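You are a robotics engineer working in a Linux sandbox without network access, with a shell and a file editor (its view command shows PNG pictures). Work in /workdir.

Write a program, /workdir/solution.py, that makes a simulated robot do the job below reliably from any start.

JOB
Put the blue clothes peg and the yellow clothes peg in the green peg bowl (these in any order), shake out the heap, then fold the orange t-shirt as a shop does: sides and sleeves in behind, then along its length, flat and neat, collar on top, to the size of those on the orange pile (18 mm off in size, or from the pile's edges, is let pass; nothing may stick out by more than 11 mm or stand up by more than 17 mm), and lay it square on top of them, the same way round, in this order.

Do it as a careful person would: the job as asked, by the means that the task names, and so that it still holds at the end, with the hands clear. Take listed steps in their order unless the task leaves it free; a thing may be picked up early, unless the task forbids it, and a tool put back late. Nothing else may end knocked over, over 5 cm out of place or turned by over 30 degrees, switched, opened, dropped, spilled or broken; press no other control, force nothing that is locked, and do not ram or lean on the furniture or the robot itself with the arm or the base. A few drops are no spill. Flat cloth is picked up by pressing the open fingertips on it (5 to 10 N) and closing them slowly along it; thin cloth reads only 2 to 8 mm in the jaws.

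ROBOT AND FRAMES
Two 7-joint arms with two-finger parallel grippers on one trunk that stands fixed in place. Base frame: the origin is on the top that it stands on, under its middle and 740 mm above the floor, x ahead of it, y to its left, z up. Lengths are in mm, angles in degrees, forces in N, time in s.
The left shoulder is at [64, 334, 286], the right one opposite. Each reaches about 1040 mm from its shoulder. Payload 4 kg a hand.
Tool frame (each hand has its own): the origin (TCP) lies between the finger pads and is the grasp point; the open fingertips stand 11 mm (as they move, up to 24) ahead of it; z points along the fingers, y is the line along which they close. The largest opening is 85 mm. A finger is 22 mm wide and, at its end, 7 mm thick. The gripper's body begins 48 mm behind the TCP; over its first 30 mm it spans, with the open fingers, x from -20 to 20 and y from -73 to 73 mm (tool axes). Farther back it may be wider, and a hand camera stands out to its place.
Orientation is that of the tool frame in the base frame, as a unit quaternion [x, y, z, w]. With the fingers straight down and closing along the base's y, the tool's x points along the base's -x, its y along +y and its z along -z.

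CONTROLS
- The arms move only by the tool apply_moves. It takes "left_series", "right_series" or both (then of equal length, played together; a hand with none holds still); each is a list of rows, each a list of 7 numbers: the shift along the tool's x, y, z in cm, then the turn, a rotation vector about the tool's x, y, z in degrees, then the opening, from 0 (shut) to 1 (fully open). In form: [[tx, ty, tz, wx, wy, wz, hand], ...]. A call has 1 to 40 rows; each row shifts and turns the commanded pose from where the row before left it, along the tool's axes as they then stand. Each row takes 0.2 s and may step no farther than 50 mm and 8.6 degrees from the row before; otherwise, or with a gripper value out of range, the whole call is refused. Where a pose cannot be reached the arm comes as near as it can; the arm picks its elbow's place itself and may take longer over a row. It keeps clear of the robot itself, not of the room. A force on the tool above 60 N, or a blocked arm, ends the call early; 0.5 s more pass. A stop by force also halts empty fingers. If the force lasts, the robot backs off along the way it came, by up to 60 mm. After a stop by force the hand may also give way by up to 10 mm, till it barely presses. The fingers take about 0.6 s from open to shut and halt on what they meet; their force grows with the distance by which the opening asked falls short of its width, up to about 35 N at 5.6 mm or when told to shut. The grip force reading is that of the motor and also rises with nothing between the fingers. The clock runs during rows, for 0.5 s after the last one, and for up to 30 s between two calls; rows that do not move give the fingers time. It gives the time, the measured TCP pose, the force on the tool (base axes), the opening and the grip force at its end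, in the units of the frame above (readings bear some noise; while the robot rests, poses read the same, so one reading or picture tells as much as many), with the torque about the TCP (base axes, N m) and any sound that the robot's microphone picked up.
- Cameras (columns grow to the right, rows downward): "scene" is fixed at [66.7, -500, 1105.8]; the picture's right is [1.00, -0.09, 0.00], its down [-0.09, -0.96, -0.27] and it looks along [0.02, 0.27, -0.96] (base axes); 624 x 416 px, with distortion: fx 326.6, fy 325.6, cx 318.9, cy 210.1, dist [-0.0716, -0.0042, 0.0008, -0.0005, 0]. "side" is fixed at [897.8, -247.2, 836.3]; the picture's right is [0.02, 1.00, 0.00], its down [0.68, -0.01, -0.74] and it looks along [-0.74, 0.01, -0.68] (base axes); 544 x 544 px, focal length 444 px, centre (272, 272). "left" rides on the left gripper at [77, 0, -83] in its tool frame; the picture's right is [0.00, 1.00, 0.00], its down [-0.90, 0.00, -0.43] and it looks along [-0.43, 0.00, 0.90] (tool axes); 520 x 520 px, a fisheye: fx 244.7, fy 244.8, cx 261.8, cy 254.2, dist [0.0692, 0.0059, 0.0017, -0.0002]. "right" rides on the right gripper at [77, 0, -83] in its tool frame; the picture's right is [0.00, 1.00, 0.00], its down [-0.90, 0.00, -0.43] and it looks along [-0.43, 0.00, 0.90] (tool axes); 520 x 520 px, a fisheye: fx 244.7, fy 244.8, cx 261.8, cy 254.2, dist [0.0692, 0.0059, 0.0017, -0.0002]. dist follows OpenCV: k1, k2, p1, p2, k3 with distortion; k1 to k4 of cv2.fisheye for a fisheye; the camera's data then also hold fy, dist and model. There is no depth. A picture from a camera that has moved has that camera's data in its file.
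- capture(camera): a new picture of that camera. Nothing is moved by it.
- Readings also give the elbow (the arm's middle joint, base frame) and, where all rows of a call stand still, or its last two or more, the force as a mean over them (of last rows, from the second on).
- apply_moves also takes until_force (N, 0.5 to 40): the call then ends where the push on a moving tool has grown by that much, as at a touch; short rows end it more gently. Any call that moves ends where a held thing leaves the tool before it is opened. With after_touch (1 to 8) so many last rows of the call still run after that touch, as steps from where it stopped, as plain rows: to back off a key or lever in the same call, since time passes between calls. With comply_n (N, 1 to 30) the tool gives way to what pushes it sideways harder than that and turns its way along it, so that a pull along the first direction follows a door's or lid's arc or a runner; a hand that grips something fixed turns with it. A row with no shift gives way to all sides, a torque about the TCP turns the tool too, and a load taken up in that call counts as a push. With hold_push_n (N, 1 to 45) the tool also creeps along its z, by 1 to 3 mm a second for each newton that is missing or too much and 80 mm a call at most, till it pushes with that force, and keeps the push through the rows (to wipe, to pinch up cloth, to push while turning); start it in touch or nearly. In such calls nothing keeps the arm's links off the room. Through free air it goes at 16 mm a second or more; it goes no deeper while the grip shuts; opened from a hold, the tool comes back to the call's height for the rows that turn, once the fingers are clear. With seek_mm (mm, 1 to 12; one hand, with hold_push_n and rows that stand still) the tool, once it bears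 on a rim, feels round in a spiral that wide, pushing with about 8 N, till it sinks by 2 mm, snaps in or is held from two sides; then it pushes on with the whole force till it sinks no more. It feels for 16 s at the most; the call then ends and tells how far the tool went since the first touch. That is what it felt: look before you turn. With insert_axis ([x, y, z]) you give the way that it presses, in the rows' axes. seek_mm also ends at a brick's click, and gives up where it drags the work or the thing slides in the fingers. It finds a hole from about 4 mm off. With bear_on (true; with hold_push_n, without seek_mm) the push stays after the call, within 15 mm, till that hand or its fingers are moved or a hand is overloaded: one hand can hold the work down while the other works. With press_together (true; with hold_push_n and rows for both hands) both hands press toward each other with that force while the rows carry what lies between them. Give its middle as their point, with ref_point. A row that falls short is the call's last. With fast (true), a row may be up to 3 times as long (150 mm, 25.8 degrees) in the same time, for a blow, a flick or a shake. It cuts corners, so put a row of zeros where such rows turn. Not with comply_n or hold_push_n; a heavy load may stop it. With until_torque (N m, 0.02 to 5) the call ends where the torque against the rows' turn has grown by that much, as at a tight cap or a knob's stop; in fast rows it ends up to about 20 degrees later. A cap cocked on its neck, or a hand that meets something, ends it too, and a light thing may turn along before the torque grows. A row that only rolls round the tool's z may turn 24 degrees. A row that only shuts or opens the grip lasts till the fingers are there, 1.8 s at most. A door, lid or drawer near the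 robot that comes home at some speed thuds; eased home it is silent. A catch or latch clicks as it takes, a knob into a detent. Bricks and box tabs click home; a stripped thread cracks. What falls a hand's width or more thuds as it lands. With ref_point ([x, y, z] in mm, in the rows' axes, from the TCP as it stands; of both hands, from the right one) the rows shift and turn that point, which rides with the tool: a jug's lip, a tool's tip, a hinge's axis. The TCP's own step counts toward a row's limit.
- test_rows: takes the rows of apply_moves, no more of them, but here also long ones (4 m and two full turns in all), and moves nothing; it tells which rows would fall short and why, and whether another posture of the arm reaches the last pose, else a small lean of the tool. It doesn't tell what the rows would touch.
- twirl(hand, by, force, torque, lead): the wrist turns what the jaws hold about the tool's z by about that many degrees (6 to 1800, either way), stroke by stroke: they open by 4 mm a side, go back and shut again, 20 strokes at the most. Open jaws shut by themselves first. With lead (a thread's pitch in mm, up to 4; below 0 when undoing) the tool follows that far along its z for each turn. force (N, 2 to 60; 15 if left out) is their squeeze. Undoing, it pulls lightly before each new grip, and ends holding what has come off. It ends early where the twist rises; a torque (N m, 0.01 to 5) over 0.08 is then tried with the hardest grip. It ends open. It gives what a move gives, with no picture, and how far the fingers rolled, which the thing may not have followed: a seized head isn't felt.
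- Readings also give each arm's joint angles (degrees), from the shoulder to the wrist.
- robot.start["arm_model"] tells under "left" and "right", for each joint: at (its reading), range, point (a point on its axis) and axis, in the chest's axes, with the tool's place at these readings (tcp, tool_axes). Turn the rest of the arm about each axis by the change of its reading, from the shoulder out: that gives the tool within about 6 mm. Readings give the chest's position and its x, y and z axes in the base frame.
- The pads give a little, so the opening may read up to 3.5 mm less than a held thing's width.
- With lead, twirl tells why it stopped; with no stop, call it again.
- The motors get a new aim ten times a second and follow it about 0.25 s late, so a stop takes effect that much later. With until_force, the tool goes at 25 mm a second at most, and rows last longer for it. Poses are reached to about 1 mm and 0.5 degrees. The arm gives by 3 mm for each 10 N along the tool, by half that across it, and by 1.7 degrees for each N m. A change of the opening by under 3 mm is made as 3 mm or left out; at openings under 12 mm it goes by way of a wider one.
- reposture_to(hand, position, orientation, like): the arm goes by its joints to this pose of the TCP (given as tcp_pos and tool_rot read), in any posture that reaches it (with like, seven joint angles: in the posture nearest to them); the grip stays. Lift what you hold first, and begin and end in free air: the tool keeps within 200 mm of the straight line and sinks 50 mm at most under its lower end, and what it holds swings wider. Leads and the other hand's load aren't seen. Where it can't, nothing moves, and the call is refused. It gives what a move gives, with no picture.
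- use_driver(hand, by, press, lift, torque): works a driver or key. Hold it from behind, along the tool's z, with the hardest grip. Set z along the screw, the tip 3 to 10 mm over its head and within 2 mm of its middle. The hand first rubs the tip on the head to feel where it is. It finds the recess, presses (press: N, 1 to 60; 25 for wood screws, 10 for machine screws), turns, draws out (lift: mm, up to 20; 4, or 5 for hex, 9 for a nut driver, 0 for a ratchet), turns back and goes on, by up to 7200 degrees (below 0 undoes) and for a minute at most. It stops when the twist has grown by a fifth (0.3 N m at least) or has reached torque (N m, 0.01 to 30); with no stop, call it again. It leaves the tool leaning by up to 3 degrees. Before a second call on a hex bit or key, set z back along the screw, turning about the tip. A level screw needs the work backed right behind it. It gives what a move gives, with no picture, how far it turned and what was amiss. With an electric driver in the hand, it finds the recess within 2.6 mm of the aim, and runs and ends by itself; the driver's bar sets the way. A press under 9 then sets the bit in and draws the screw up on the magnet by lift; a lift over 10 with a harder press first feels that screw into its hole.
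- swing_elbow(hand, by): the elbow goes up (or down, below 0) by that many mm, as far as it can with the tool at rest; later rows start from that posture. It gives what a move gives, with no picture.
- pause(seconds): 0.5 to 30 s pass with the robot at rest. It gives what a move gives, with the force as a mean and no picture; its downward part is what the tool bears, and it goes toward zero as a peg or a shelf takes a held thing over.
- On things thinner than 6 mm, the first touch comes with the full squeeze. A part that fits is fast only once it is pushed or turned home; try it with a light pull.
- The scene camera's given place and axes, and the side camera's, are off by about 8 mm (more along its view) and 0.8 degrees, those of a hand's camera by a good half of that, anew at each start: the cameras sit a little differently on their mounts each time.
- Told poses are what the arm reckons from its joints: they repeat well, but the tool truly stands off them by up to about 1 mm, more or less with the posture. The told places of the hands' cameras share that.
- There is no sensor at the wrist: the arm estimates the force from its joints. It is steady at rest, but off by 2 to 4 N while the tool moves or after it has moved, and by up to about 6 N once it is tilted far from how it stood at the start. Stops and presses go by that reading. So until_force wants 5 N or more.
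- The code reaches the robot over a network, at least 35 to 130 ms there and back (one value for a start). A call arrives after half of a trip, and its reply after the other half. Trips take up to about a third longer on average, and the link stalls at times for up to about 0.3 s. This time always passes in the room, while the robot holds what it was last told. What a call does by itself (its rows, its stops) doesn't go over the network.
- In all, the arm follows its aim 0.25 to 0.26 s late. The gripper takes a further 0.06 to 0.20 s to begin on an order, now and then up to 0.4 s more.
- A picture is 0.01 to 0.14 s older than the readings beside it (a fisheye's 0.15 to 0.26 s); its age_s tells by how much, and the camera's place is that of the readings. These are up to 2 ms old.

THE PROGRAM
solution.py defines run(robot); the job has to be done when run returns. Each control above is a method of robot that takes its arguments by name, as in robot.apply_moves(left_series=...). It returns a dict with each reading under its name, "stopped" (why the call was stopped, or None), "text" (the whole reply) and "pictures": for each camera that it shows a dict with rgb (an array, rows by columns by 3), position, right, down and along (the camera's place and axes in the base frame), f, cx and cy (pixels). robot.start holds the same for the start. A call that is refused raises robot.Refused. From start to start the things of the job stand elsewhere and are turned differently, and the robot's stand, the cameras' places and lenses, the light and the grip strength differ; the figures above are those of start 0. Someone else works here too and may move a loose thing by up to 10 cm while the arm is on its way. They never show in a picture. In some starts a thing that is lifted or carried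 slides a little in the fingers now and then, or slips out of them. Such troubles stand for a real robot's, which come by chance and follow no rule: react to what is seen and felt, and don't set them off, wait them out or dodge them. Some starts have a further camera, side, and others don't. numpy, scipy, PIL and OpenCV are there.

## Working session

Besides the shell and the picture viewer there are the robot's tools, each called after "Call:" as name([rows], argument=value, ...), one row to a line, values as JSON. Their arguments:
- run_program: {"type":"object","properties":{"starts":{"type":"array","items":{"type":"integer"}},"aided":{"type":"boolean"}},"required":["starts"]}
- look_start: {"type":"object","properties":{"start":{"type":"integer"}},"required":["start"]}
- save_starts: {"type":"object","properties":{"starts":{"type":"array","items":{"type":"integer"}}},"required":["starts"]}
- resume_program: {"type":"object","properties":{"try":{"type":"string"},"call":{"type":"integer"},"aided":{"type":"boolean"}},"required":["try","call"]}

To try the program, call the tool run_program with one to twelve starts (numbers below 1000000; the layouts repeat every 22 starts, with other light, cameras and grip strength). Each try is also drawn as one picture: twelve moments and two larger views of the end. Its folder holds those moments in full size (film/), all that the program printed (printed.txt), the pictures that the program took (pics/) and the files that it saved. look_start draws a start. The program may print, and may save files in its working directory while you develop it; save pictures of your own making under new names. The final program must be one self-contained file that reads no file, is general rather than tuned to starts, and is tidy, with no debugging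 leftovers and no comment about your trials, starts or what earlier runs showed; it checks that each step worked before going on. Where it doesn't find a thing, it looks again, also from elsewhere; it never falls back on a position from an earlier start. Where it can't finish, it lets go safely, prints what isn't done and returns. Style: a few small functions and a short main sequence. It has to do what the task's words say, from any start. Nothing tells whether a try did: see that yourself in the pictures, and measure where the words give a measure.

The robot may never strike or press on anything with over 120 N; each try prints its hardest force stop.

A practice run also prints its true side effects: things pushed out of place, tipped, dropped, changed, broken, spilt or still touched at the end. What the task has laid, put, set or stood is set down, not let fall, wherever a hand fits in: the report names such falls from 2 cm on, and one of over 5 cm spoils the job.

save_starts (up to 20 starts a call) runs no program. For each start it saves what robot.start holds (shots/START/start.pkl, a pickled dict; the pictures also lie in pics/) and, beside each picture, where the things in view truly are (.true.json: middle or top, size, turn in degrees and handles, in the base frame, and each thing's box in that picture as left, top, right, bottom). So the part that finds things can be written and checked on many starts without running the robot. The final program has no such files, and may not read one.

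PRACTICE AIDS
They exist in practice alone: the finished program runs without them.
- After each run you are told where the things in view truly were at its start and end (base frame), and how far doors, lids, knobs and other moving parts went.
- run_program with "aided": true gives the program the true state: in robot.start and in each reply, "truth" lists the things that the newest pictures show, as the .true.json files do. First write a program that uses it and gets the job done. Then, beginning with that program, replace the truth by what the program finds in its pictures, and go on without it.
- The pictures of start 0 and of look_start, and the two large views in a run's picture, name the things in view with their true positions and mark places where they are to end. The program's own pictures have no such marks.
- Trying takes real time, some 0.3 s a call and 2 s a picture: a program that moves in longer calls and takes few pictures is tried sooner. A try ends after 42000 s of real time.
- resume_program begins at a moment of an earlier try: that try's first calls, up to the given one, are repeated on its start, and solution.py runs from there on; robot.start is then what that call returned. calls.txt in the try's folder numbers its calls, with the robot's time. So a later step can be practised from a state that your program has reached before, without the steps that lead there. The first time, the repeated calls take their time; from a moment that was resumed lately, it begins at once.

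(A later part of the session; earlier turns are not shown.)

```bash
cd /workdir && sed -n 520,900p solution.py
```

```text
    for i, j in np.argwhere(free[wide:-wide:half, wide:-wide:half]) * half + wide:
        fit = cv2.matchTemplate(second[0][i - wide:i + wide + 1, j - wide:j + wide + 1],
                                first[0][i - half:i + half + 1, j - half:j + half + 1], cv2.TM_CCOEFF_NORMED)
        peak = np.maximum(fit - fit.max() + 0.03, 0)
        if fit.max() > 0.9 and peak[1:-1, 1:-1].sum() > 0.999 * peak.sum():
            pairs.append([GRID[i, j], GRID[i, j] + (vec(*ndimage.center_of_mass(peak)) - slack) * CELL])
    return np.array(pairs).reshape(-1, 2, 2)


def mount_errors(views):
    """How each camera sits on its mount (mm, degrees), such that all views agree on the table's pattern."""
    cameras = sorted({view.camera for view in views})
    spread = np.array([vec(5, 5, 6, 0.5, 0.5, 0.5) * (1 if camera in HANDS else 2) for camera in cameras])
    grains, links = [grain(view) for view in views], []
    for a, b in zip(*np.triu_indices(len(views), 1)):
        pairs = matches(grains[a], grains[b])
        links.append([(view, (np.c_[places, np.zeros(len(places))] - view.pose()[0]) @ view.pose()[1].T)
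                      for view, places in ((views[a], pairs[:, 0]), (views[b], pairs[:, 1]))])

    def errors(guess):
        return dict(zip(cameras, guess.reshape(-1, 6) * spread))

    def landing(view, rays, guess):
        origin, axes = view.pose(errors(guess)[view.camera])
        rays = rays @ axes
        return origin[:2] - rays[:, :2] * origin[2] / rays[:, 2:]

    def misses(guess):
        return np.concatenate([guess] + [(landing(*a, guess) - landing(*b, guess)).ravel() / 2 for a, b in links])

    return errors(optimize.least_squares(misses, np.zeros(spread.size), loss="soft_l1").x)


# ---------------------------------------------------------------- finding things

COLOURS = {
    "blue": lambda red, yellow: yellow < -0.36,
    "pale blue": lambda red, yellow: yellow < -0.26,
    "yellow": lambda red, yellow: (yellow > -0.04) & (red < -0.08) & (red + 0.42 * yellow > -0.18),
    "pale yellow": lambda red, yellow: (yellow > -0.06) & (red < -0.06) & (red + 0.42 * yellow > -0.18),
    "green": lambda red, yellow: (red + 0.42 * yellow < -0.26) & (yellow > -0.08),
    "tan": lambda red, yellow: (np.abs(red) < 0.045) & (yellow > -0.03) & (yellow < 0.2),
}


class Box(namedtuple("Box", "middle axis size")):
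    """A rectangle: its middle, the heading of its first side and the lengths of its sides."""

    def point(self, along, across):
        return self.middle + along * toward(self.axis) + across * toward(self.axis + 90)

    def local(self, points):
        return (points[..., :2] - self.middle[:2]) @ turn(UP, self.axis)[:2, :2]

    def holds(self, points, margin=0.0):
        return (np.abs(self.local(points)) < self.size / 2 + margin).all(-1)


def boxed(mask, axis=0.0, height=0.0):
    """The least rectangle round a mask, with the first side nearest to this heading."""
    middle, size, angle = cv2.minAreaRect(GRID[mask].astype(np.float32))
    quarters = round((axis - angle) / 90)
    return Box(at(middle, height), angle + 90 * quarters, np.roll(size, quarters) + CELL)


def agreed(sightings):
    """Of pairs (mask, in sight): the cells that are in the mask wherever they are in sight."""
    masks, seen = np.array(sightings).swapaxes(0, 1)
    return masks.any(0) & ~(seen & ~masks).any(0)


def coloured(views, name, height):
    tints = [view.tints(height)[:2] for view in views]
    return agreed([(COLOURS[name](blur(red, 1.5), blur(yellow, 1.5)), np.isfinite(blur(red, 1.5))) for red, yellow in tints])


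def fabric(view, height):
    """Where this view shows orange cloth with its print, what is in sight, and the print alone."""
    red, yellow, colour = view.tints(height)
    washed_out = np.interp(np.exp(colour[..., 0]), [204, 244, 259], [0, 0.04, 0.115])
    orange, seen = blur(np.nan_to_num(red + washed_out), 1.5) > 0.16, np.isfinite(blur(red, 1.5))
    gaps = ndimage.label(seen & ~orange)[0]
    holes = (np.bincount(gaps.ravel())[gaps] * CELL ** 2 < 12000) & grown(orange, 40)
    shade = blur(np.where(orange, np.nan_to_num(colour[..., 0]), 0), 20) / (blur(orange, 20) + 1e-6)
    return orange | holes, seen, holes & (colour[..., 2] + view.wood.sum() > shade + 0.1)


def cloth(views, height):
    """Where cloth lies; the scene camera counts only where no hand sees."""
    sightings = [fabric(view, height)[:2] for view in views]
    close = np.any([seen for view, (_, seen) in zip(views, sightings) if view.camera in HANDS], 0)
    return agreed([(mask, seen if view.camera in HANDS else seen & ~close) for view, (mask, seen) in zip(views, sightings)])


def find_table(views):
    """The table's top, as far to the left as the work goes; its axis points from the wall to the front edge."""
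    under_robot = (np.abs(GRID - (60, 0)) < (20, 330)).all(2)
    parts = blobs(grown(grown(grown(coloured(views, "tan", 0) | under_robot, -4), 54), -50) & (GRID[..., 1] < 440), 2e5)
    if not parts:
        raise Setback("the table is not in sight")
    return min((boxed(parts[0], axis) for axis in (-30, 30)), key=lambda box: box.size[0])


def crossing(origins, points):
    """The place nearest to the rays from these origins through these points."""
    across = [np.eye(3) - np.outer(unit(p - o), unit(p - o)) for o, p in zip(origins, points)]
    return np.linalg.solve(sum(across), sum(a @ o for a, o in zip(across, origins)))


def squared(mask, axis, height):
    """The rectangle that follows the middle parts of the four sides of a rounded mask."""
    box = boxed(mask, axis, height)
    rim = box.local(GRID[mask & grown(~mask, CELL)])
    lines = []
    for i, sign in ((0, 1), (0, -1), (1, 1), (1, -1)):
        side = rim[(sign * rim[:, i] > 0.25 * box.size[i]) & (np.abs(rim[:, 1 - i]) < 0.38 * box.size[1 - i])]
        lines.append(np.polyfit(side[:, 1 - i], side[:, i], 1))
    slopes, ends = np.array(lines).T
    ends = ends.reshape(2, 2)
    return Box(box.point(*ends.mean(1)), box.axis + np.degrees(slopes @ vec(-1, -1, 1, 1) / 4), ends @ vec(1, -1) + CELL)


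def find_pile(views, where):
    """The top of the pile; its axis points from the collar over the print to the fold."""
    for part in blobs(cloth(views, 40) & where, 25000):
        box = boxed(part)
        prints = [(view.pose()[0], white & part) for view in views for _, seen, white in [fabric(view, 40)]
                  if seen[part].mean() > 0.97 and area(white & part) > 1000]
        if area(part) > 0.84 * box.size.prod() and box.size.max() < 300 and len(prints) > 1:
            mark = crossing([origin for origin, _ in prints], [at(core(white), 40) for _, white in prints])
            return squared(blobs(cloth(views, mark[2] - 7) & grown(part, 20), 0)[0], heading(mark - box.middle), mark[2])


def print_on(views, top):
    """The print on top of the pile."""
    return agreed([fabric(view, top.middle[2])[:0:-1] for view in views if view.camera in HANDS]) & top.holds(GRID)


def find_bowl(views, where):
    for part in blobs(grown(grown(coloured(views, "green", 45) & where, 10), -10), 3000):
        middle, radius = cv2.minEnclosingCircle(GRID[part].astype(np.float32))
        if radius < 80:
            return Box(at(middle, 45), 0, vec(2, 2) * radius)


def find_peg(views, where, colour):
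    """The outline of a peg; where little of its colour shows, the glaring parts next to that count too."""
    green = ndimage.binary_fill_holes(coloured(views, "green", 20))
    where = where & ~(grown(green, 5) & grown(~green, 5))
    vivid, pale = (grown(grown(coloured(views, name, 20) & where, 4), -4) for name in (colour, "pale " + colour))
    for part in blobs(vivid, 90):
        whole = part if area(part) > 700 or green[part].any() else ndimage.binary_propagation(part, mask=pale)
        axis = heading(np.linalg.eigh(np.cov(GRID[whole].T))[1][:, 1])
        low, high = np.percentile(Box(vec(0, 0), axis, None).local(GRID[whole]), [1, 99], 0)
        length, width = high - low
        if area(whole) > 350 and 1.7 * width < length < 95:
            return Box(turn(UP, axis) @ at((low + high) / 2, 20), axis, high - low)


def find_shirt(views, where):
    """The outline of the loose shirt, and its print as far as that shows."""
    for part in blobs(grown(grown(cloth(views, 4) & where, -3), 3), 12000):
        return ndimage.binary_fill_holes(part), part & np.any([fabric(view, 4)[2] for view in views if view.camera in HANDS], 0)


def relief(views, box):
    """Points on the surface within a box, at the heights where two views show the same weave."""
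    along, across = np.meshgrid(*[np.arange(-side / 2, side / 2, 1.5) for side in box.size])
    places = box.point(along[..., None], across[..., None])

    def weave(view, rise):
        light = np.log(cv2.remap(view.rgb, *view.pixels(places + rise * UP), cv2.INTER_CUBIC).sum(2).clip(1))
        detail = blur(light, 1.6) - blur(light, 6)
        return detail / np.sqrt(blur(detail ** 2, 6) + 1e-9)

    rises = np.arange(-6, 70, 1.5)
    fits = np.array([blur(weave(views[0], rise) * weave(views[1], rise), 14) for rise in rises])
    heights = ndimage.median_filter(rises[fits.argmax(0)][::4, ::4], 5)
    return (places[::4, ::4] + heights[..., None] * UP)[fits.max(0)[::4, ::4] > 0.25]


class Eyes:
    """Takes pictures; at first it learns how the cameras sit and where the table is."""

    def __init__(self, rig):
        self.rig, self.mounts = rig, {camera: np.zeros(6) for camera in HANDS + ("scene",)}
        first = [View(rig.state["pictures"][camera], camera, self.mounts, rig.body(camera)) for camera in self.mounts]
        self.learn_table(first)
        self.latest = self.look_round()
        self.mounts.update(mount_errors(first[:2] + self.latest))
        self.learn_table(first[:2] + self.latest)

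    def learn_table(self, views):
        self.table = find_table(views)
        self.top = self.table.holds(GRID, 10)
        self.rig.mind_wall(self.table.point(-self.table.size[0] / 2, 0), toward(self.table.axis))

    def snap(self, camera):
        return View(self.rig.robot.capture(camera=camera)["pictures"][camera], camera, self.mounts, self.rig.body(camera))

    def lookout(self, hand, spot, apart, height, least):
        """The way that aims this hand's camera at a spot, from as near above it as the arm comes with ease."""
        foot = self.rig.chain[hand].foot
        way = at(spot, 0) + vec(0, SIDE[hand] * apart / 2, 0) - foot
        reach = np.clip(np.linalg.norm(way), least, 620)
        slant = np.degrees(np.arctan2((at(spot, 0) - foot) @ unit(way) - reach, height + 80))
        return [Step(at(foot + unit(way) * (reach - CAMERA), height), aim(heading(way), slant - 92))]

    def look(self, spots, apart=0, height=400):
        choices = {hand: [self.lookout(hand, spot, apart, height, least) for least in (320, 500)] for hand, spot in spots.items()}
        if len(spots) > 1:
            self.rig.both([choices])
        else:
            self.rig.one(*choices.values(), hands=spots)
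        self.rig.wait(0.5)
        return [self.snap(hand) for hand in spots]

    def look_round(self):
        right = self.rig.chain["right"].foot + 350 * toward(self.table.axis - 66)
        return self.look({"left": (380, 200), "right": right}) + [self.snap("scene")] + self.look_at((335, -120))

    def look_at(self, spot):
        """Pictures from both hands, side by side over a spot."""
        return self.look(dict.fromkeys(HANDS, spot), apart=280) + [self.snap("scene")]

    def find(self, name, finder, views):
        """What a finder sees in these views, or else on a new look round."""
        found = finder(views)
        if found is None:
            found = finder(self.look_round())
        if found is None:
            raise Setback(f"the {name} is not in sight")
        return found


# ---------------------------------------------------------------- pegs

def grip_low(rig, hand, point, rot, wide, tight):
    """Feels for the surface beside a thing and closes the fingers just above it."""
    rig.go({hand: [touching(point, 75, rot, wide), touching(point, 32, rot, wide, rows=2)]})
    rig.move({hand: [touching(point, 0, rot, wide)]}, pace=2.5, until_force=6)
    closed = touching(point, rig.tip(hand)[2] + 2, rot, tight, rows=4)
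    rig.go({hand: [Step(closed.pos), closed, Step(rows=3)]})


def draw_clear(rig, peg, bowl):
    """Takes a peg that lies along the bowl's side by its ends, and draws it away."""
    hand, way = rig.one([[touching(peg.middle, z, aim(peg.axis + quarter, -90), JAWS) for z in (150, 12)] for quarter in (90, -90)])
    grip_low(rig, hand, peg.middle, way[0].rot, JAWS, peg.size[0] - 6)
    clear = rig.pos(hand) + 30 * unit(at(peg.middle - bowl.middle, 0))
    rig.go({hand: [Step(clear, rows=5), Step(opening=JAWS, rows=4), Step(clear + 140 * UP)]})
    return hand


def take_peg(rig, eyes, colour, peg):
    """Looks at the peg from close by and grips it across; returns the hand that holds it."""
    rots = [aim(peg.axis + half, -90) for half in (0, 180)]
    hand, way = rig.one([[touching(peg.middle - 50 * rot[:, 0], 150, rot, 36), touching(peg.middle, 12, rot, 36)] for rot in rots])
    rig.wait(0.5)
    before, peg = peg, find_peg([eyes.snap(hand)], near(peg.middle, 70), colour)
    if peg is None or peg.size[0] < 55 or np.linalg.norm(peg.middle - before.middle) > 15:
        raise Setback(f"the {colour} peg has moved")
    yaw = heading(way[0].rot[:, 0])
    rot = rig.chain[hand].eased(touching(peg.middle, 12, aim(yaw + wrapped(2 * (peg.axis - yaw)) / 2, -90), 36)).rot
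    grip_low(rig, hand, peg.middle, rot, 36, 10)
    rig.go({hand: [Step(rig.pos(hand) + 140 * UP, rows=5)]})
    if not 11 < rig.opening(hand) < 26:
        raise Setback(f"the {colour} peg is not in the jaws")
    return hand


def lower_into_bowl(rig, eyes, hand, bowl, offset):
    """Sets the held peg down in the bowl, lying along y, this far ahead of the middle."""
    rots = [aim(yaw, -90) for yaw in (-90, 90)]
    for _ in range(3):
        ways = [[touching(bowl.middle - CAMERA * rot[:, 0], 170, rot, 10), touching(bowl.middle, 20, rot, 10)] for rot in rots]
        _, way = rig.one(ways, [hand])
        rig.wait(0.5)
        before, bowl = bowl, eyes.find("bowl", lambda views: find_bowl(views, eyes.top), [eyes.snap(hand)])
        if np.linalg.norm(bowl.middle - before.middle) < 15:
            break
    spot, rot = bowl.middle + vec(offset, 0, 0), way[0].rot
    rig.go({hand: [touching(spot, 95, rot, 10), touching(spot, 60, rot, 10, rows=2)]})
    rig.move({hand: [touching(spot, 6, rot, 10)]}, pace=2.5, until_force=5)
    rig.go({hand: [Step(rig.pos(hand) + UP, opening=26, rows=3), Step(rows=2), Step(rig.pos(hand) + 60 * UP, rows=4), touching(spot, 170, rot, 26)]})


def stow_peg(rig, eyes, colour, offset, stowed):
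    """One attempt at a peg; true if it lies in the bowl already, where the other one may have come to hide it."""
    def finder(views):
        return find_peg([view for view in views if view.camera in HANDS], grown(eyes.top, -20) & (GRID[..., 0] > 10), colour)

    if colour in stowed and not (finder(eyes.latest) or finder(eyes.look_round())):
        return True
    bowl = eyes.find("bowl", lambda views: find_bowl(views, eyes.top), eyes.latest)
    peg = eyes.find(colour + " peg", finder, eyes.latest)
    if np.linalg.norm((peg.middle - bowl.middle)[:2]) < bowl.size[0] / 3:
        stowed.add(colour)
        return True
    stowed.discard(colour)
    if np.linalg.norm(np.maximum(np.abs(peg.local(bowl.middle)) - (11, 27), 0)) < bowl.size[0] / 2:
        hand = draw_clear(rig, peg, bowl)
    else:
        hand = take_peg(rig, eyes, colour, peg)
        lower_into_bowl(rig, eyes, hand, bowl, offset)
    eyes.latest = eyes.look({hand: rig.tip(hand)}, height=260)
    return False


def stow_pegs(rig, eyes):
    """Goes on until both pegs are seen in the bowl."""
    stowed = set()
    for _ in range(12):
        try:
            if all(stow_peg(rig, eyes, colour, offset, stowed) for colour, offset in (("blue", -13), ("yellow", 13))):
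                return
        except Setback as setback:
            print("Taking the peg anew:", setback)
            let_go(rig)
            eyes.latest = eyes.look_round()
    raise Setback("a peg does not get into the bowl")


# ---------------------------------------------------------------- board

def board_rims(eyes, pile):
    """How far to the right and left of the pile's middle the board under pile and bowl ends."""
    bowl = eyes.find("bowl", lambda views: find_bowl(views, eyes.top), eyes.latest)
    return -pile.size[1] / 2 - 33, max(pile.local(bowl.middle)[1] + bowl.size[0] / 2, pile.size[1] / 2) + 16


def push_board(rig, pile, goal, rims):
    """Sets two fingertips down behind the end of the board, and slides it until the pile is at the goal."""
    along, across = pile.local(goal.middle)
    rim = rims[int(across < 0)]
    slant = np.clip(along / across, -0.36, 0.36)
    contact = 0.75 * slant * (rim - np.mean(rims))
    start, end = pile.point(contact, rim - 45 * np.sign(across)), goal.point(contact + slant * across - along, rim)
    back = unit(at(start - end, 0))
    places = [(start - 0.6 * contact * toward(pile.axis), 160, pile), (start, 25, pile), (start, 6, pile),
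              (end, 6, goal), (end + 12 * back, 10, goal), (end + 25 * back, 160, goal)]
    hand, way = rig.one([[touching(place, z, turn(vec(0, 1, 0), lean) @ aim(box.axis + quarter, -90), JAWS) for place, z, box in places]
                         for lean in (0, 3) for quarter in (90, -90)])
    rig.go({hand: way[:1]})
    if not rig.move({hand: way[1:2]}, until_force=8):
        raise Setback("there is no room beside the board")
    rig.go({hand: way[2:3]}, pace=20)
    rig.go({hand: way[3:]})


def slide_board(rig, eyes, pile, goal, rims):
    """Slides the board until the pile stands at the goal; returns the pile as it is seen there."""
    for _ in range(5):
        views = eyes.look_at(pile.middle)
        tops = eyes.find("pile", lambda seen: blobs(cloth(seen, 50) & near(pile.middle, 400), 25000) or None, views)
        top = min(tops, key=lambda part: np.linalg.norm(pile.local(GRID[part].mean(0))))
        pile = pile._replace(middle=at(GRID[top].mean(0), pile.middle[2]))
        length = abs(pile.local(goal.middle)[1])
        if length < 18:
            return pile
        share = 0.6 if length > 280 else 1
        stage = Box(*[now + share * (then - now) for now, then in zip(pile, goal)])
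        stage.middle[0] = max(stage.middle[0], goal.middle[0])
        push_board(rig, pile, stage, rims)
        pile = stage
    raise Setback("the board does not slide to its place")


# ---------------------------------------------------------------- handling cloth

Bar = namedtuple("Bar", "middle height facing half lean splay opening rows", defaults=(0, 0, 0, 1))


def bar_end(bar, side, yaw):
    """The step for the hand at one end of the line between two pinches; the jaws close across that line."""
    across = toward(bar.facing + 90)
    rot = turn(across, bar.lean) @ turn(toward(bar.facing), -side * bar.splay) @ aim(bar.facing + 90 * side + yaw, -90)
    return touching(at(bar.middle, 0) + side * bar.half * across, bar.height, rot, bar.opening, bar.rows)


def bar_on(first, second, facing):
```

```bash
cd /workdir && sed -n 900,1364p solution.py
```

```text
def bar_on(first, second, facing):
    """The bar between two points on the table, facing as nearly this way as it can."""
    turned = (heading(second - first) - facing) % 180 - 90
    return Bar((at(first, 0) + at(second, 0)) / 2, 0, facing + turned, np.linalg.norm(second - first) / 2)


def descent(bar, opening=40):
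    return [bar._replace(height=bar.height + above, opening=opening, rows=rows) for above, rows in ((170, 1), (70, 1), (9, 2), (0, 2))]


def begin_bars(rig, routes, twists=(0,)):
    """Begins one of these routes with both hands; where they must, the jaws stand askew by one of the twists."""
    def begin(twist):
        yaws = dict.fromkeys([0, 180, twist, 180 + twist, -twist, 180 - twist])
        return rig.both([{hand: [[bar_end(bar, swap * SIDE[hand], yaw) for bar in bars] for yaw in yaws] for hand in HANDS}
                         for bars in routes for swap in (1, -1)])

    return first_in_reach(begin, twists)


def part(ways, first, last=None):
    return {hand: way[first:last] for hand, way in ways.items()}


def check_hold(rig, hands):
    if not all(rig.holds(hand) for hand in hands):
        raise Setback("the shirt is not in the jaws")


def pinch(rig, ways):
    """Presses the open fingertips on the cloth and closes them; returns the rest of the ways."""
    rig.go(part(ways, 0, 1))
    free = {hand: rig.force(hand)[2] for hand in ways}
    rig.go(part(ways, 1, 2))
    for _ in range(3):
        room = {hand: rig.pos(hand)[2] - way[2].pos[2] - 11 * abs(way[2].rot[2, 0]) for hand, way in ways.items()}
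        sink = {hand: min(room[hand] - 0.5, 5, (7 - rig.force(hand)[2] + free[hand]) * 0.6) for hand in ways}
        if max(np.abs(list(sink.values()))) < 2:
            break
        rig.go({hand: [Step(rig.pos(hand) - sink[hand] * UP)] for hand in ways})
    rig.go({hand: [Step(rig.pos(hand) + 2 * UP, opening=0), Step(rows=2)] for hand in ways})
    check_hold(rig, ways)
    return part(ways, 3)


def carry(rig, ways, pace=48.0):
    rig.mind_elbows(ways)
    rig.go(ways, pace)
    check_hold(rig, ways)


def shake(rig, hands, swing, times):
    rests = {hand: rig.here(hand) for hand in hands}
    rig.move({hand: [rig.chain[hand].eased(rest._replace(pos=rest.pos + swing)), Step(), rest, Step()] * times + [Step(rows=2)]
              for hand, rest in rests.items()}, pace=145)


def stretch(rig, most):
    """Draws the hands apart until the cloth between them is taut; returns half their distance."""
    line = unit(rig.tip("left") - rig.tip("right"))
    slack = max(most - np.linalg.norm(rig.tip("left") - rig.tip("right")), 0) / 2
    rig.move({hand: [Step(rig.pos(hand) + SIDE[hand] * slack * line)] for hand in HANDS}, pace=5, until_force=5)
    return np.linalg.norm(rig.tip("left") - rig.tip("right")) / 2


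def widened(ways, by):
    """Two hands' ways, each so much farther from the other."""
    return {hand: [own._replace(pos=own.pos + by * unit(at(own.pos - other.pos, 0))) for own, other in zip(way, ways[OTHER[hand]])]
            for hand, way in ways.items()}


def letting_go(bar, drift):
    return [bar._replace(middle=bar.middle + drift, height=bar.height + 5, opening=36, rows=3),
            bar._replace(middle=bar.middle + 2 * drift, height=bar.height + 50, opening=50, rows=2),
            bar._replace(middle=bar.middle + 2 * drift, height=bar.height + 180, opening=50)]


# ---------------------------------------------------------------- shaking out

SHIRT = vec(482, 346)
PATIENCE = 4200.0


class Bench(namedtuple("Bench", "free hem axis close far")):
    """Where the shirt is worked: the free cells, the place and heading for its hem, and the range of x for flings."""

    def point(self, short):
        return self.hem - short * toward(self.axis)


def extremity(mask, direction):
    """A place to pinch just inside the point that lies farthest this way."""
    cells = GRID[mask]
    return at(cells[np.linalg.norm(cells - cells[np.argmax(cells @ toward(direction)[:2])], axis=1) < 30].mean(0), 0)


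def hem_heading(mask):
    """The heading toward the hem, if that shows as a straight edge with square corners."""
    cells, fills = GRID[mask], {}
    for direction in range(0, 360, 3):
        along, across = (cells @ turn(UP, direction)[:2, :2]).T
        end = across[along > along.max() - 110]
        if np.ptp(end) < 1.1 * SHIRT[1] and np.ptp(along) > 220:
            fills[direction] = len(end) * CELL ** 2 / 110 / max(np.ptp(end), SHIRT[1])
    if max(fills.values(), default=0) > 0.86:
        return max(fills, key=fills.get)


def outline(mask, axis, least=0):
    """The box along the straight sides of the shirt, from the hem to the collar; the outer side may hang out of sight."""
    frame = Box(vec(0, 0, 0), axis, None)
    along, across = frame.local(GRID[mask]).T
    marks = along.min() + np.linspace(0.1, 0.53, 20) * np.ptp(along)
    sides = np.array([np.percentile(across[np.abs(along - mark) < 5], [0, 100]) for mark in marks])
    sides[:, 1] = np.maximum(sides[:, 1], sides[:, 0] + least)
    slope, offset = np.polyfit(marks, sides.mean(1), 1)
    frame = Box(frame.point(0, offset), axis + np.degrees(slope), None)
    along, across = frame.local(GRID[mask]).T
    hem, collar = np.percentile(along[np.abs(across) < 80], [0.1, 99.9])
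    return Box(frame.point((hem + collar) / 2, 0), frame.axis, vec(collar - hem, np.median(np.diff(sides))))


def lies_flat(mask, shirt, free, leeway):
    """Whether the body shows in its full size, with both shoulders, as far as it lies on the table."""
    along, across = np.moveaxis(shirt.local(GRID), 2, 0)
    body = shirt.holds(GRID, -12) & (along + 0.45 * np.abs(across) < shirt.size[0] / 2 - 8) & (along < shirt.size[0] / 2 - 25)
    return (np.abs(shirt.size - SHIRT) < (leeway, 20)).all() and area(body & grown(free, -10) & ~mask) < 300


def in_place(shirt, bench):
    """Whether the shirt lies along the bench, with the lines of its folds on the table."""
    middle = shirt._replace(size=vec(400, 246)).holds(GRID)
    return abs(wrapped(shirt.axis + 180 - bench.axis)) < 12 and abs(shirt.local(bench.point(220))[1]) < 40 and bench.free[middle].all()


def laying(run, height):
    """Distances from the end, heights and leans of a back swing that lands the low end first, and of the draw after it."""
    return [(run, height, 25), (run + 145, height, 38), (run + 145, height, 38), (run + 145, height - 75, 38),
            (run + 95, height - 175, 35), (45, 45, 5), (0, 12, 0)]


def lay_down(rig, ways):
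    carry(rig, part(ways, 0, -5), 149)
    carry(rig, part(ways, -5, -3))
    rig.go(part(ways, -3))


def drawing_out(bench, yaw, run):
    """The way on which one hand lays the hanging shirt out along the table, well ahead of the shoulders."""
    line = bench._replace(hem=vec(max(bench.hem[0], 280), bench.hem[1], 0))
    end, rot = line.point(30), aim(yaw, -90)
    way = [touching(line.point(30 + short), z, turn(toward(line.axis + 90), 1.3 * lean) @ rot) for short, z, lean in laying(run, 630)]
    return way + [touching(end, 18, rot, 36, 3), touching(end, 65, rot, 50, 2), touching(end, 200, rot, 50)]


def trail(rig, bench, point, facing):
    """Lifts the shirt by one pinch, shakes it and draws it out."""
    def begin(run):
        return rig.one([[bar_end(bar, 1, half_turn) for bar in bars] + drawing_out(bench, yaw, run)
                        for yaw in (0, -60, 60) for half_turn in (0, 180)])

    bars = descent(Bar(point, point[2], facing, 0), 45) + [Bar(point, point[2] + 200, facing, 0)]
    hand, way = first_in_reach(begin, (480, 370, 250))
    ways = pinch(rig, {hand: way})
    carry(rig, part(ways, 0, 2), 70)
    shake(rig, [hand], 90 * UP, 2)
    lay_down(rig, part(ways, 2))


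def fling(rig, grip, routes, widest):
    """Lifts the shirt by two pinches to the start of a route, draws it taut, shakes it and lays it behind the hands."""
    def whole(route):
        rise = [Bar(*[a + share * (b - a) for a, b in zip(grip, route[0])])._replace(height=height * route[0].height)
                for share, height in ((0, 0.25), (0.25, 0.6), (0.5, 0.8), (0.75, 0.95))]
        return descent(grip) + rise + route + letting_go(route[-1], 0)

    ways = pinch(rig, begin_bars(rig, [whole(route) for route in routes], (0, 50)))
    carry(rig, part(ways, 0, 5), 70)
    ways = widened(part(ways, 4), stretch(rig, widest) - grip.half - 8)
    rig.go(part(ways, 0, 1))
    shake(rig, HANDS, 70 * unit(routes[0][-1].middle - routes[0][0].middle) + 40 * UP, 2)
    lay_down(rig, part(ways, 1))


def by_a_corner(rig, bench, mask, variety=0):
    """Takes the corner that points to the nearer arm, or one so many degrees farther round."""
    middle = at(GRID[mask].mean(0), 0)
    foot = rig.chain["left" if middle[1] > 200 else "right"].foot
    handy = mask & grown(bench.free, -30) & near(foot, 760) & ~near(foot, 115) & ~near(vec(0, 0), 190)
    if not handy.any():
        raise Setback("the shirt is out of reach")
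    direction = heading(foot - middle) + variety
    trail(rig, bench, extremity(handy, direction), direction - 90)


def by_the_end(rig, bench, mask):
    trail(rig, bench, extremity(mask, bench.axis + 180), bench.axis - 90)


def fling_inward(rig, bench, first, second, drop):
    """Lays the shirt toward the robot, so that what hung lowest, this far below the hands, lies farthest out."""
    grip, run = bar_on(first, second, 0), min(bench.far - bench.close, 320)
    stages = (0, drop + 70, -17, 1), (0, drop, -17, 2), (run, max(18, drop - run - 10), 0, 1), (run, 18, 0, 1)
    routes = [[Bar(vec(bench.far - drawn, -330, 0), z, spin, grip.half, -lean if spin else lean, rows=rows) for drawn, z, lean, rows in stages]
              for spin in (0, 180 * np.sign(grip.facing))]
    fling(rig, grip, routes, 640)


def by_both_ends(rig, bench, mask):
    fling_inward(rig, bench, extremity(mask, bench.axis + 180), extremity(mask, bench.axis), 330)


def by_the_sleeves(rig, bench, mask):
    tip = extremity(mask, 0)
    other = max((extremity(mask, direction) for direction in (100, -100)), key=lambda p: np.linalg.norm(p - tip))
    fling_inward(rig, bench, tip, other, 400)


def by_the_shoulders(rig, bench, mask):
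    collar = hem_heading(mask) + 180
    fling_inward(rig, bench, extremity(mask, collar + 50), extremity(mask, collar - 50), 430)


def by_the_hem(rig, bench, mask, turn_over=False):
    """Swings the collar out behind the hands and draws the hem to its place."""
    hem = bench.axis + wrapped(hem_heading(mask) - bench.axis)
    along = GRID @ toward(hem)[:2]
    grip = bar_on(*[extremity(mask & (along > along[mask].max() - 110), hem + side) for side in (40, -40)], hem)
    routes = [[Bar(bench.point(short), z, bench.axis + spin, grip.half, -lean if spin else lean) for short, z, lean in laying(250, 515)]
              for spin in ((180, -180) if turn_over else (0, 180, -180))]
    fling(rig, grip, routes, 420)


def next_hold(bench, mask, flat, done):
    """How to take the shirt up next, given its shape and the holds so far (None after one that failed)."""
    recent = [hold for hold in done if hold][-5:]
    if hem_heading(mask) is not None:
        if recent[-1:] != [by_the_hem] or flat and done[-1] and recent.count(by_the_hem) < 4:
            return by_the_hem
        if not flat and recent.count(by_the_shoulders) < 2:
            return by_the_shoulders
    if done[-1:] in ([by_a_corner], [by_the_end]):
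        return by_both_ends if np.ptp(GRID[mask] @ toward(bench.axis)[:2]) > 495 or done[-2:] == [by_the_end] * 2 else by_the_end
    return by_the_sleeves if done[-1:] == [by_both_ends] else by_a_corner


def see_shirt(eyes, bench):
    views = eyes.look({"left": bench.point(150), "right": bench.point(520)}) + [eyes.snap("scene")]
    return eyes.find("shirt", lambda seen: find_shirt(seen, bench.free), views)


def retrieve(rig, bench):
    """After a setback, lays out on the table what still hangs from a hand."""
    for _ in range(4):
        bearers = [hand for hand in HANDS if rig.holds(hand) and rig.tip(hand)[2] > 60][-1:]
        open_hands(rig, [hand for hand in HANDS if hand not in bearers])
        if not bearers:
            return
        with suppress(Setback):
            hand, way = rig.one([drawing_out(bench, yaw, run) for run in (480, 250) for yaw in (0, -90, 90, 180)], bearers)
            lay_down(rig, {hand: way})
    raise Setback("the shirt cannot be laid out")


def shake_out(rig, eyes, bench):
    """Works the shirt until it lies flat, print up, in its place; returns its outline, centred on the print."""
    done = []
    while True:
        mask, mark = see_shirt(eyes, bench)
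        hem = hem_heading(mask)
        shirt = None if hem is None else outline(mask, hem - 180, SHIRT[1])
        flat = shirt is not None and lies_flat(mask, shirt, bench.free, 19 + done.count(by_the_hem))
        if flat and area(mark) > 800 and in_place(shirt, bench):
            return shirt._replace(middle=shirt.point(0, np.clip(shirt.local(core(mark))[1], -4, 10)))
        if rig.state["clock"] > PATIENCE:
            raise Setback("the shirt does not come to lie flat")
        hold = next_hold(bench, mask, flat, done)
        manner = {by_a_corner: [150 * done.count(hold)], by_the_hem: [flat and area(mark) <= 800]}.get(hold, [])
        done.append(hold)
        try:
            hold(rig, bench, mask, *manner)
        except Setback as setback:
            print("Taking the shirt anew:", setback)
            done.append(None)
            retrieve(rig, bench)


# ---------------------------------------------------------------- folding

ROLL = 13.0
TAPER = 4.5


def tuck(rig, shirt, offset):
    """Lifts the shirt along a line so far from its middle, and lets the side beyond it fall in behind."""
    side = np.sign(offset)
    out = toward(shirt.axis + 90 * side)
    grip = bar_on(shirt.point(28 - shirt.size[0] / 2, offset + side), shirt.point(shirt.size[0] / 2 - 42, offset - TAPER * side), heading(out))
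    held = grip._replace(half=grip.half + 4)
    down = held._replace(middle=held.middle + 12 * out, height=7, rows=2)
    route = [held._replace(middle=held.middle - 165 * out, height=175), held._replace(height=25), down]
    ways = pinch(rig, begin_bars(rig, [descent(grip) + route + letting_go(down, 8 * out)], (0, 20, 35)))
    carry(rig, part(ways, 0, 3), 40)
    rig.go(part(ways, 3))


def see_folded(eyes, bench, axis, width, slack):
    """The outline of the shirt, which should be about this wide and have nothing beyond its left side."""
    mask, mark = see_shirt(eyes, bench)
    shirt = outline(mask, axis)
    beyond = mask & (shirt.local(GRID)[..., 1] > shirt.size[1] / 2 + 9)
    if abs(shirt.size[1] - width) > slack or abs(shirt.size[0] - SHIRT[0]) > 20 or area(beyond) > 250 or area(mark) < 800:
        raise Setback("a side has not folded in neatly")
    return shirt, mask, mark


def fold_sides(rig, eyes, bench, shirt, width):
    """Folds both sides and sleeves in behind; returns the outline of the strip."""
    tuck(rig, shirt, (width - ROLL) / 2)
    shirt = see_folded(eyes, bench, shirt.axis, (width + SHIRT[1]) / 2, 22)[0]
    tuck(rig, shirt, shirt.size[1] / 2 - width + ROLL)
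    strip, mask, mark = see_folded(eyes, bench, shirt.axis, width, 9)
    if area(mask & ~strip.holds(GRID, 9)) > 250 or abs(strip.local(core(mark))[1]) > 16:
        raise Setback("the sides have not folded in evenly")
    return strip


def pinch_layers(rig, ways):
    """Pinches folded cloth; a hand that has caught only the upper layers tries once more."""
    rest = pinch(rig, ways)
    thin = {hand: way for hand, way in ways.items() if rig.opening(hand) < 5}
    if thin:
        rig.go({hand: [Step(opening=way[0].opening, rows=3)] for hand, way in thin.items()})
        pinch(rig, thin)
    return rest


def lay_on_pile(rig, strip, pile):
    """Lifts the strip across its middle, so that it hangs folded, tips it over the pile's edge and draws it on."""
    grip = Bar(strip.point(strip.size[0] / 2 - pile.size[0] - 11, 0), 0, strip.axis + 180, 54, 0, 14)
    swing = wrapped(pile.axis - grip.facing)
    facing = grip.facing + swing + np.interp(swing, [-90, -20], [1, 3.5])
    held = grip._replace(half=55, splay=27)
    route = [grip._replace(height=90), held._replace(middle=grip.middle + vec(40, -20, 0), height=260),
             held._replace(middle=grip.middle + vec(90, -30, 0), height=290, facing=(grip.facing + facing) / 2),
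             held._replace(middle=grip.middle + vec(70, 0, 0), height=310, facing=facing, lean=20)]
    arc = (-150, 250), (-140, 200), (-65, 190), (10, 150), (55, 95), (74, 36)
    route += [held._replace(middle=pile.point(along, 2), height=pile.middle[2] + height, facing=facing, lean=30) for along, height in arc]
    route.append(Bar(pile.point(102, 2), pile.middle[2] + 22, facing, grip.half + 3, 25, 13))
    ways = pinch_layers(rig, begin_bars(rig, [descent(grip, 50) + route + letting_go(route[-1], 8 * toward(facing))]))
    carry(rig, part(ways, 0, 4))
    carry(rig, part(ways, 4, -3), 44)
    rig.go(part(ways, -3))


def pat(rig, point, floor):
    """Presses a bump down with both fingertips."""
    hand, way = rig.one([[touching(point, z, aim(yaw, -90), 24) for z in (200, point[2] + 8, floor, 200)] for yaw in (0, 90, -90)])
    rig.go({hand: way[:1]})
    rig.move({hand: way[1:2]}, pace=5, until_force=8)
    rig.go({hand: way[2:]})


def nudge(rig, pile, along, side):
    """Pushes cloth that overhangs a side of the pile back in, with the flanks of both fingertips."""
    places = [(pile.point(along, side * (pile.size[1] / 2 + out)), pile.middle[2] + z)
              for out, z in ((50, 160), (50, 30), (30, 11), (-5, 11), (25, 14), (50, 160))]
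    hand, way = rig.one([[touching(place, z, aim(pile.axis + quarter, -90), 45, 4) for place, z in places] for quarter in (90, -90)])
    rig.go({hand: way})


def see_stack(eyes, pile, model):
    """The outline of the laid shirt, its cells, and points on its surface; its print has to lie as the model did."""
    views = eyes.look_at(pile.middle)
    stack = find_pile(views, near(pile.middle, 250))
    if stack is None or stack.middle[2] < pile.middle[2] + 10 or abs(wrapped(stack.axis - pile.axis)) > 7:
        raise Setback("the shirt does not lie square on the pile")
    mark = print_on(views, stack)
    if area(mark) < 0.75 * area(model) or np.abs(core(mark) - core(model)).max() > 21:
        raise Setback("the front of the shirt lies askew or in a pleat")
    mask = blobs(cloth(views, pile.middle[2] + 14) & near(pile.middle, 250), 0)[0]
    surface = relief(views, stack._replace(middle=at(stack.middle, pile.middle[2]), size=stack.size - 30))
    return stack, GRID[grown(grown(mask, -3), 3)], surface


def neaten(rig, eyes, pile, model):
    """Nudges the laid shirt in where it overhangs, pats it flat where it stands up, and makes sure that it is neat."""
    nudges, pats = 5, 4
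    while True:
        stack, cells, surface = see_stack(eyes, pile, model)
        places = pile.local(cells)
        along, across = places[np.abs(places[:, 1]).argmax()]
        rise = np.ptp(np.percentile(surface[:, 2], [50, 99])) if len(surface) else 0
        if nudges and abs(across) > pile.size[1] / 2 + 11:
            nudge(rig, pile, np.clip(along, -65, 65), np.sign(across))
            nudges -= 1
        elif pats and rise > 8:
            pat(rig, surface[surface[:, 2].argmax()], pile.middle[2] + 8)
            pats -= 1
        else:
            break
    size = pile.size + vec(12, 5)
    off = np.abs([places.max(0) - size / 2, places.min(0) + size / 2, np.ptp(places, axis=0) - size])
    if off.max() > 18 or not stack.holds(cells, vec(17, 12)).all() or rise > 16:
        raise Setback("the shirt does not lie neatly on the pile")


def clear_pile(rig, eyes, bench, pile):
    """Takes the shirt off the pile, if it lies there."""
    points = relief(eyes.look_at(pile.middle), pile._replace(size=pile.size - 60))
    raised = points[points[:, 2] > pile.middle[2] + 16]
    if len(raised) > 60:
        corner = raised[np.argmax(raised @ toward(pile.axis - 120))]
        trail(rig, bench, at(corner, pile.middle[2] + 6), pile.axis)


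# ---------------------------------------------------------------- the job

def make_room(rig, eyes, pile, rims):
    """Finds a place to spread the shirt, beside the board or where that stood; returns it and the pile as it then stands."""
    far = min(GRID[eyes.top & (np.abs(GRID[..., 1] - rig.chain["right"].foot[1]) < 5)][:, 0].max() - 60, 670)
    hem, axis, close = at(pile.point(135, -296), 0), pile.axis + 20, 420
    if np.linalg.norm(hem - rig.chain["left"].foot) > 700:
        pile = slide_board(rig, eyes, pile, Box(np.maximum(pile.middle, (340, 312, 0)), 0, pile.size), rims)
        hem, axis, close = vec(np.clip(far - 115, 263, 345), pile.middle[1] - 160, 0), 90, 170
    return Bench(eyes.top & ~pile.holds(GRID, 15), hem, axis, close, far), pile


def stack_shirt(rig, eyes, bench, pile):
    """Shakes the shirt out, folds it and lays it on the pile; begins anew where the result is not neat."""
    for attempt in range(12):
        try:
            if attempt:
                retrieve(rig, bench)
                clear_pile(rig, eyes, bench, pile)
            strip = fold_sides(rig, eyes, bench, shake_out(rig, eyes, bench), pile.size[1] - 3)
            views = eyes.look_at(pile.middle)
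            pile = eyes.find("pile", lambda seen: find_pile(seen, near(pile.middle, 300)), views)
            lay_on_pile(rig, strip, pile)
            return neaten(rig, eyes, pile, print_on(views, pile))
        except Setback as setback:
            if rig.state["clock"] > 0.7 * PATIENCE or attempt == 11:
                raise
            print("Folding anew:", setback)


def run(robot):
    rig = Rig(robot)
    undone = ["the pegs are not in the bowl", "the shirt is not folded neatly on the pile"]
    try:
        eyes = Eyes(rig)
        home = eyes.find("pile", lambda views: find_pile(views, eyes.top), eyes.latest)
        rims = board_rims(eyes, home)
        stow_pegs(rig, eyes)
        undone.pop(0)
        bench, pile = make_room(rig, eyes, home, rims)
        try:
            stack_shirt(rig, eyes, bench, pile)
            undone = ["the board is not back in its place"]
        finally:
            retrieve(rig, bench)
            slide_board(rig, eyes, pile, home, rims)
    except (Setback, robot.Refused) as trouble:
        let_go(rig)
        print(f"Not done: {' and '.join(undone)} ({trouble}).")
```

Call:
run_program(starts=[302,303,304,305,306,307], aided=false)

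```text
start 302: the program ran to its end; ended at 732 s after 398 calls; force stops 0; side effects: none; picture: runs/089_start302/film.png
truly, at the start (base frame, mm): blue clothes peg middle [323.0, 127.0, 20.0], turned -99.0 degrees; green peg bowl middle [225.0, 117.0, 32.0], turned -162.0 degrees; yellow clothes peg middle [389.0, 103.0, 20.0], turned 102.0 degrees; orange t-shirt middle [26.0, -627.0, 35.0], its own corners (two of the hem, then the upper outer ends) [[106.0, -629.0, 2.0], [30.0, -651.0, 2.0], [5.0, -528.0, 1.0], [89.0, -697.0, 3.0]], the middle of its top edge [-69.0, -579.0, 2.0], 18% lying open; folded orange t-shirt middle [293.0, -89.0, 43.0], turned 91.0 degrees; folded orange t-shirt middle [288.0, -95.0, 22.0], turned 88.0 degrees; shirt board middle [288.0, -22.0, 6.0], turned 90.0 degrees
truly, at the end (base frame, mm): blue clothes peg middle [215.0, 126.0, 28.0], turned -94.0 degrees; green peg bowl middle [227.0, 126.0, 32.0], turned -162.0 degrees; yellow clothes peg middle [237.0, 126.0, 27.0], turned 89.0 degrees; orange t-shirt middle [302.0, -86.0, 66.0], its own corners (two of the hem, then the upper outer ends) [[181.0, -146.0, 64.0], [176.0, -51.0, 71.0], [249.0, -109.0, 79.0], [247.0, -88.0, 60.0]], the middle of its top edge [187.0, -82.0, 62.0], 28% lying open; folded orange t-shirt middle [299.0, -80.0, 43.0], turned 91.0 degrees; folded orange t-shirt middle [293.0, -86.0, 22.0], turned 88.0 degrees; shirt board middle [294.0, -12.0, 6.0], turned 90.0 degrees

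start 303: the program ran to its end; ended at 583 s after 337 calls; force stops 0; side effects: none; picture: runs/089_start303/film.png
truly, at the start (base frame, mm): blue clothes peg middle [397.0, 112.0, 20.0], turned 83.0 degrees; green peg bowl middle [287.0, 91.0, 32.0], turned 6.0 degrees; yellow clothes peg middle [457.0, 117.0, 20.0], turned 107.0 degrees; orange t-shirt middle [71.0, -594.0, 35.0], its own corners (two of the hem, then the upper outer ends) [[143.0, -629.0, 2.0], [65.0, -618.0, 2.0], [93.0, -496.0, 1.0], [100.0, -684.0, 3.0]], the middle of its top edge [4.0, -512.0, 2.0], 18% lying open; folded orange t-shirt middle [378.0, -83.0, 43.0], turned 96.0 degrees; folded orange t-shirt middle [373.0, -89.0, 22.0], turned 93.0 degrees; shirt board middle [367.0, -16.0, 6.0], turned 95.0 degrees
truly, at the end (base frame, mm): blue clothes peg middle [280.0, 78.0, 28.0], turned 92.0 degrees; green peg bowl middle [292.0, 79.0, 32.0], turned 6.0 degrees; yellow clothes peg middle [302.0, 80.0, 27.0], turned 95.0 degrees; orange t-shirt middle [382.0, -95.0, 66.0], its own corners (two of the hem, then the upper outer ends) [[269.0, -182.0, 58.0], [265.0, -43.0, 64.0], [320.0, -94.0, 71.0], [332.0, -95.0, 58.0]], the middle of its top edge [266.0, -120.0, 60.0], 28% lying open; folded orange t-shirt middle [385.0, -94.0, 43.0], turned 96.0 degrees; folded orange t-shirt middle [380.0, -101.0, 22.0], turned 93.0 degrees; shirt board middle [374.0, -28.0, 6.0], turned 95.0 degrees
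Taking the peg anew: the yellow peg is not in the jaws

start 304: the program ran to its end; ended at 512 s after 298 calls; force stops 0; side effects: none; picture: runs/089_start304/film.png
truly, at the start (base frame, mm): blue clothes peg middle [408.0, 49.0, 20.0], turned 80.0 degrees; green peg bowl middle [288.0, 44.0, 32.0], turned 92.0 degrees; yellow clothes peg middle [468.0, 51.0, 20.0], turned 104.0 degrees; orange t-shirt middle [74.0, -672.0, 35.0], its own corners (two of the hem, then the upper outer ends) [[150.0, -698.0, 2.0], [71.0, -696.0, 2.0], [83.0, -572.0, 1.0], [114.0, -758.0, 3.0]], the middle of its top edge [-3.0, -599.0, 2.0], 18% lying open; folded orange t-shirt middle [380.0, -145.0, 43.0], turned 93.0 degrees; folded orange t-shirt middle [375.0, -151.0, 22.0], turned 91.0 degrees; shirt board middle [372.0, -78.0, 6.0], turned 92.0 degrees
truly, at the end (base frame, mm): blue clothes peg middle [271.0, 43.0, 28.0], turned 91.0 degrees; green peg bowl middle [283.0, 43.0, 32.0], turned 93.0 degrees; yellow clothes peg middle [294.0, 44.0, 28.0], turned 95.0 degrees; orange t-shirt middle [383.0, -148.0, 65.0], its own corners (two of the hem, then the upper outer ends) [[267.0, -225.0, 62.0], [257.0, -101.0, 62.0], [359.0, -169.0, 75.0], [345.0, -187.0, 75.0]], the middle of its top edge [263.0, -144.0, 61.0], 28% lying open; folded orange t-shirt middle [377.0, -147.0, 43.0], turned 93.0 degrees; folded orange t-shirt middle [371.0, -153.0, 22.0], turned 90.0 degrees; shirt board middle [369.0, -79.0, 6.0], turned 92.0 degrees

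start 305: the program ran to its end; ended at 767 s after 421 calls; force stops 0; side effects: none; picture: runs/089_start305/film.png
truly, at the start (base frame, mm): blue clothes peg middle [341.0, 27.0, 20.0], turned 137.0 degrees; green peg bowl middle [234.0, -5.0, 32.0], turned 95.0 degrees; yellow clothes peg middle [434.0, 18.0, 20.0], turned 36.0 degrees; orange t-shirt middle [64.0, -713.0, 35.0], its own corners (two of the hem, then the upper outer ends) [[144.0, -722.0, 2.0], [66.0, -737.0, 2.0], [52.0, -613.0, 1.0], [121.0, -789.0, 3.0]], the middle of its top edge [-26.0, -658.0, 2.0], 18% lying open; folded orange t-shirt middle [336.0, -189.0, 43.0], turned 96.0 degrees; shirt board middle [325.0, -122.0, 6.0], turned 95.0 degrees; folded orange t-shirt middle [331.0, -195.0, 22.0], turned 94.0 degrees
truly, at the end (base frame, mm): blue clothes peg middle [219.0, -6.0, 28.0], turned 92.0 degrees; green peg bowl middle [231.0, -6.0, 32.0], turned 96.0 degrees; yellow clothes peg middle [241.0, -5.0, 27.0], turned 94.0 degrees; orange t-shirt middle [343.0, -191.0, 65.0], its own corners (two of the hem, then the upper outer ends) [[232.0, -239.0, 64.0], [230.0, -155.0, 61.0], [296.0, -204.0, 70.0], [310.0, -237.0, 75.0]], the middle of its top edge [224.0, -203.0, 62.0], 28% lying open; folded orange t-shirt middle [339.0, -192.0, 43.0], turned 97.0 degrees; folded orange t-shirt middle [332.0, -196.0, 22.0], turned 94.0 degrees; shirt board middle [325.0, -123.0, 6.0], turned 95.0 degrees
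truly, parts that move: light switch rocker turns from -7 (shut) to 7 (open) degrees: 7 at the start, 7 to 7 on the way, 7 at the end
Taking the shirt anew: a place is out of reach

start 306: the program ran to its end; ended at 556 s after 309 calls; force stops 0; side effects: none; picture: runs/089_start306/film.png
truly, at the start (base frame, mm): blue clothes peg middle [361.0, -34.0, 20.0], turned 77.0 degrees; green peg bowl middle [241.0, -32.0, 32.0], turned 89.0 degrees; yellow clothes peg middle [421.0, -35.0, 20.0], turned 101.0 degrees; orange t-shirt middle [77.0, -725.0, 35.0], its own corners (two of the hem, then the upper outer ends) [[157.0, -722.0, 2.0], [82.0, -749.0, 2.0], [50.0, -628.0, 1.0], [144.0, -791.0, 3.0]], the middle of its top edge [-21.0, -684.0, 2.0], 18% lying open; folded orange t-shirt middle [323.0, -226.0, 43.0], turned 90.0 degrees; shirt board middle [319.0, -159.0, 6.0], turned 89.0 degrees; folded orange t-shirt middle [317.0, -232.0, 22.0], turned 88.0 degrees
truly, at the end (base frame, mm): blue clothes peg middle [225.0, -33.0, 28.0], turned 91.0 degrees; green peg bowl middle [236.0, -33.0, 32.0], turned 91.0 degrees; yellow clothes peg middle [247.0, -32.0, 27.0], turned 94.0 degrees; orange t-shirt middle [329.0, -228.0, 66.0], its own corners (two of the hem, then the upper outer ends) [[202.0, -285.0, 68.0], [208.0, -188.0, 64.0], [288.0, -271.0, 69.0], [264.0, -245.0, 58.0]], the middle of its top edge [210.0, -210.0, 69.0], 28% lying open; folded orange t-shirt middle [323.0, -226.0, 43.0], turned 90.0 degrees; folded orange t-shirt middle [317.0, -232.0, 22.0], turned 88.0 degrees; shirt board middle [318.0, -158.0, 6.0], turned 89.0 degrees

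start 307: the program ran to its end; ended at 506 s after 285 calls; force stops 0; side effects: none; picture: runs/089_start307/film.png
truly, at the start (base frame, mm): blue clothes peg middle [379.0, 121.0, 20.0], turned -114.0 degrees; green peg bowl middle [256.0, 93.0, 32.0], turned 89.0 degrees; yellow clothes peg middle [436.0, 91.0, 20.0], turned 101.0 degrees; orange t-shirt middle [106.0, -557.0, 35.0], its own corners (two of the hem, then the upper outer ends) [[183.0, -581.0, 2.0], [103.0, -581.0, 2.0], [113.0, -457.0, 1.0], [148.0, -642.0, 3.0]], the middle of its top edge [28.0, -485.0, 2.0], 18% lying open; folded orange t-shirt middle [338.0, -100.0, 43.0], turned 90.0 degrees; folded orange t-shirt middle [333.0, -106.0, 22.0], turned 88.0 degrees; shirt board middle [334.0, -33.0, 6.0], turned 89.0 degrees
truly, at the end (base frame, mm): blue clothes peg middle [244.0, 91.0, 27.0], turned -89.0 degrees; green peg bowl middle [254.0, 91.0, 32.0], turned 89.0 degrees; yellow clothes peg middle [263.0, 90.0, 27.0], turned 90.0 degrees; orange t-shirt middle [341.0, -105.0, 65.0], its own corners (two of the hem, then the upper outer ends) [[219.0, -168.0, 65.0], [216.0, -58.0, 64.0], [300.0, -124.0, 78.0], [282.0, -110.0, 59.0]], the middle of its top edge [225.0, -100.0, 61.0], 29% lying open; folded orange t-shirt middle [340.0, -102.0, 43.0], turned 91.0 degrees; folded orange t-shirt middle [334.0, -108.0, 22.0], turned 88.0 degrees; shirt board middle [335.0, -34.0, 6.0], turned 90.0 degrees
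```

```bash
cd /workdir && cat src/*.py | cmp - solution.py; for d in runs/089_*; do echo $d; cat $d/printed.txt; ls $d; ls $d/pics | grep png | tail -4; ls $d/film | tail -4; done
```

```text
runs/089_start302
calls.txt
film
film.png
pics
printed.txt
solution.py
428_scene.png
438_left.png
439_right.png
440_scene.png
08_516s.png
09_627s.png
10_681s.png
11_732s.png
runs/089_start303
Taking the peg anew: the yellow peg is not in the jaws
calls.txt
film
film.png
pics
printed.txt
solution.py
361_scene.png
370_left.png
371_right.png
372_scene.png
08_448s.png
09_491s.png
10_545s.png
11_583s.png
runs/089_start304
calls.txt
film
film.png
pics
printed.txt
solution.py
323_scene.png
332_left.png
333_right.png
334_scene.png
08_394s.png
09_444s.png
10_474s.png
11_512s.png
runs/089_start305
Taking the shirt anew: a place is out of reach
calls.txt
film
film.png
pics
printed.txt
solution.py
450_scene.png
461_left.png
462_right.png
463_scene.png
08_548s.png
09_643s.png
10_709s.png
11_767s.png
runs/089_start306
calls.txt
film
film.png
pics
printed.txt
solution.py
330_scene.png
340_left.png
341_right.png
342_scene.png
08_405s.png
09_466s.png
10_507s.png
11_556s.png
runs/089_start307
calls.txt
film
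film.png
pics
printed.txt
solution.py
310_scene.png
319_left.png
320_right.png
321_scene.png
08_375s.png
09_426s.png
10_467s.png
11_506s.png
```

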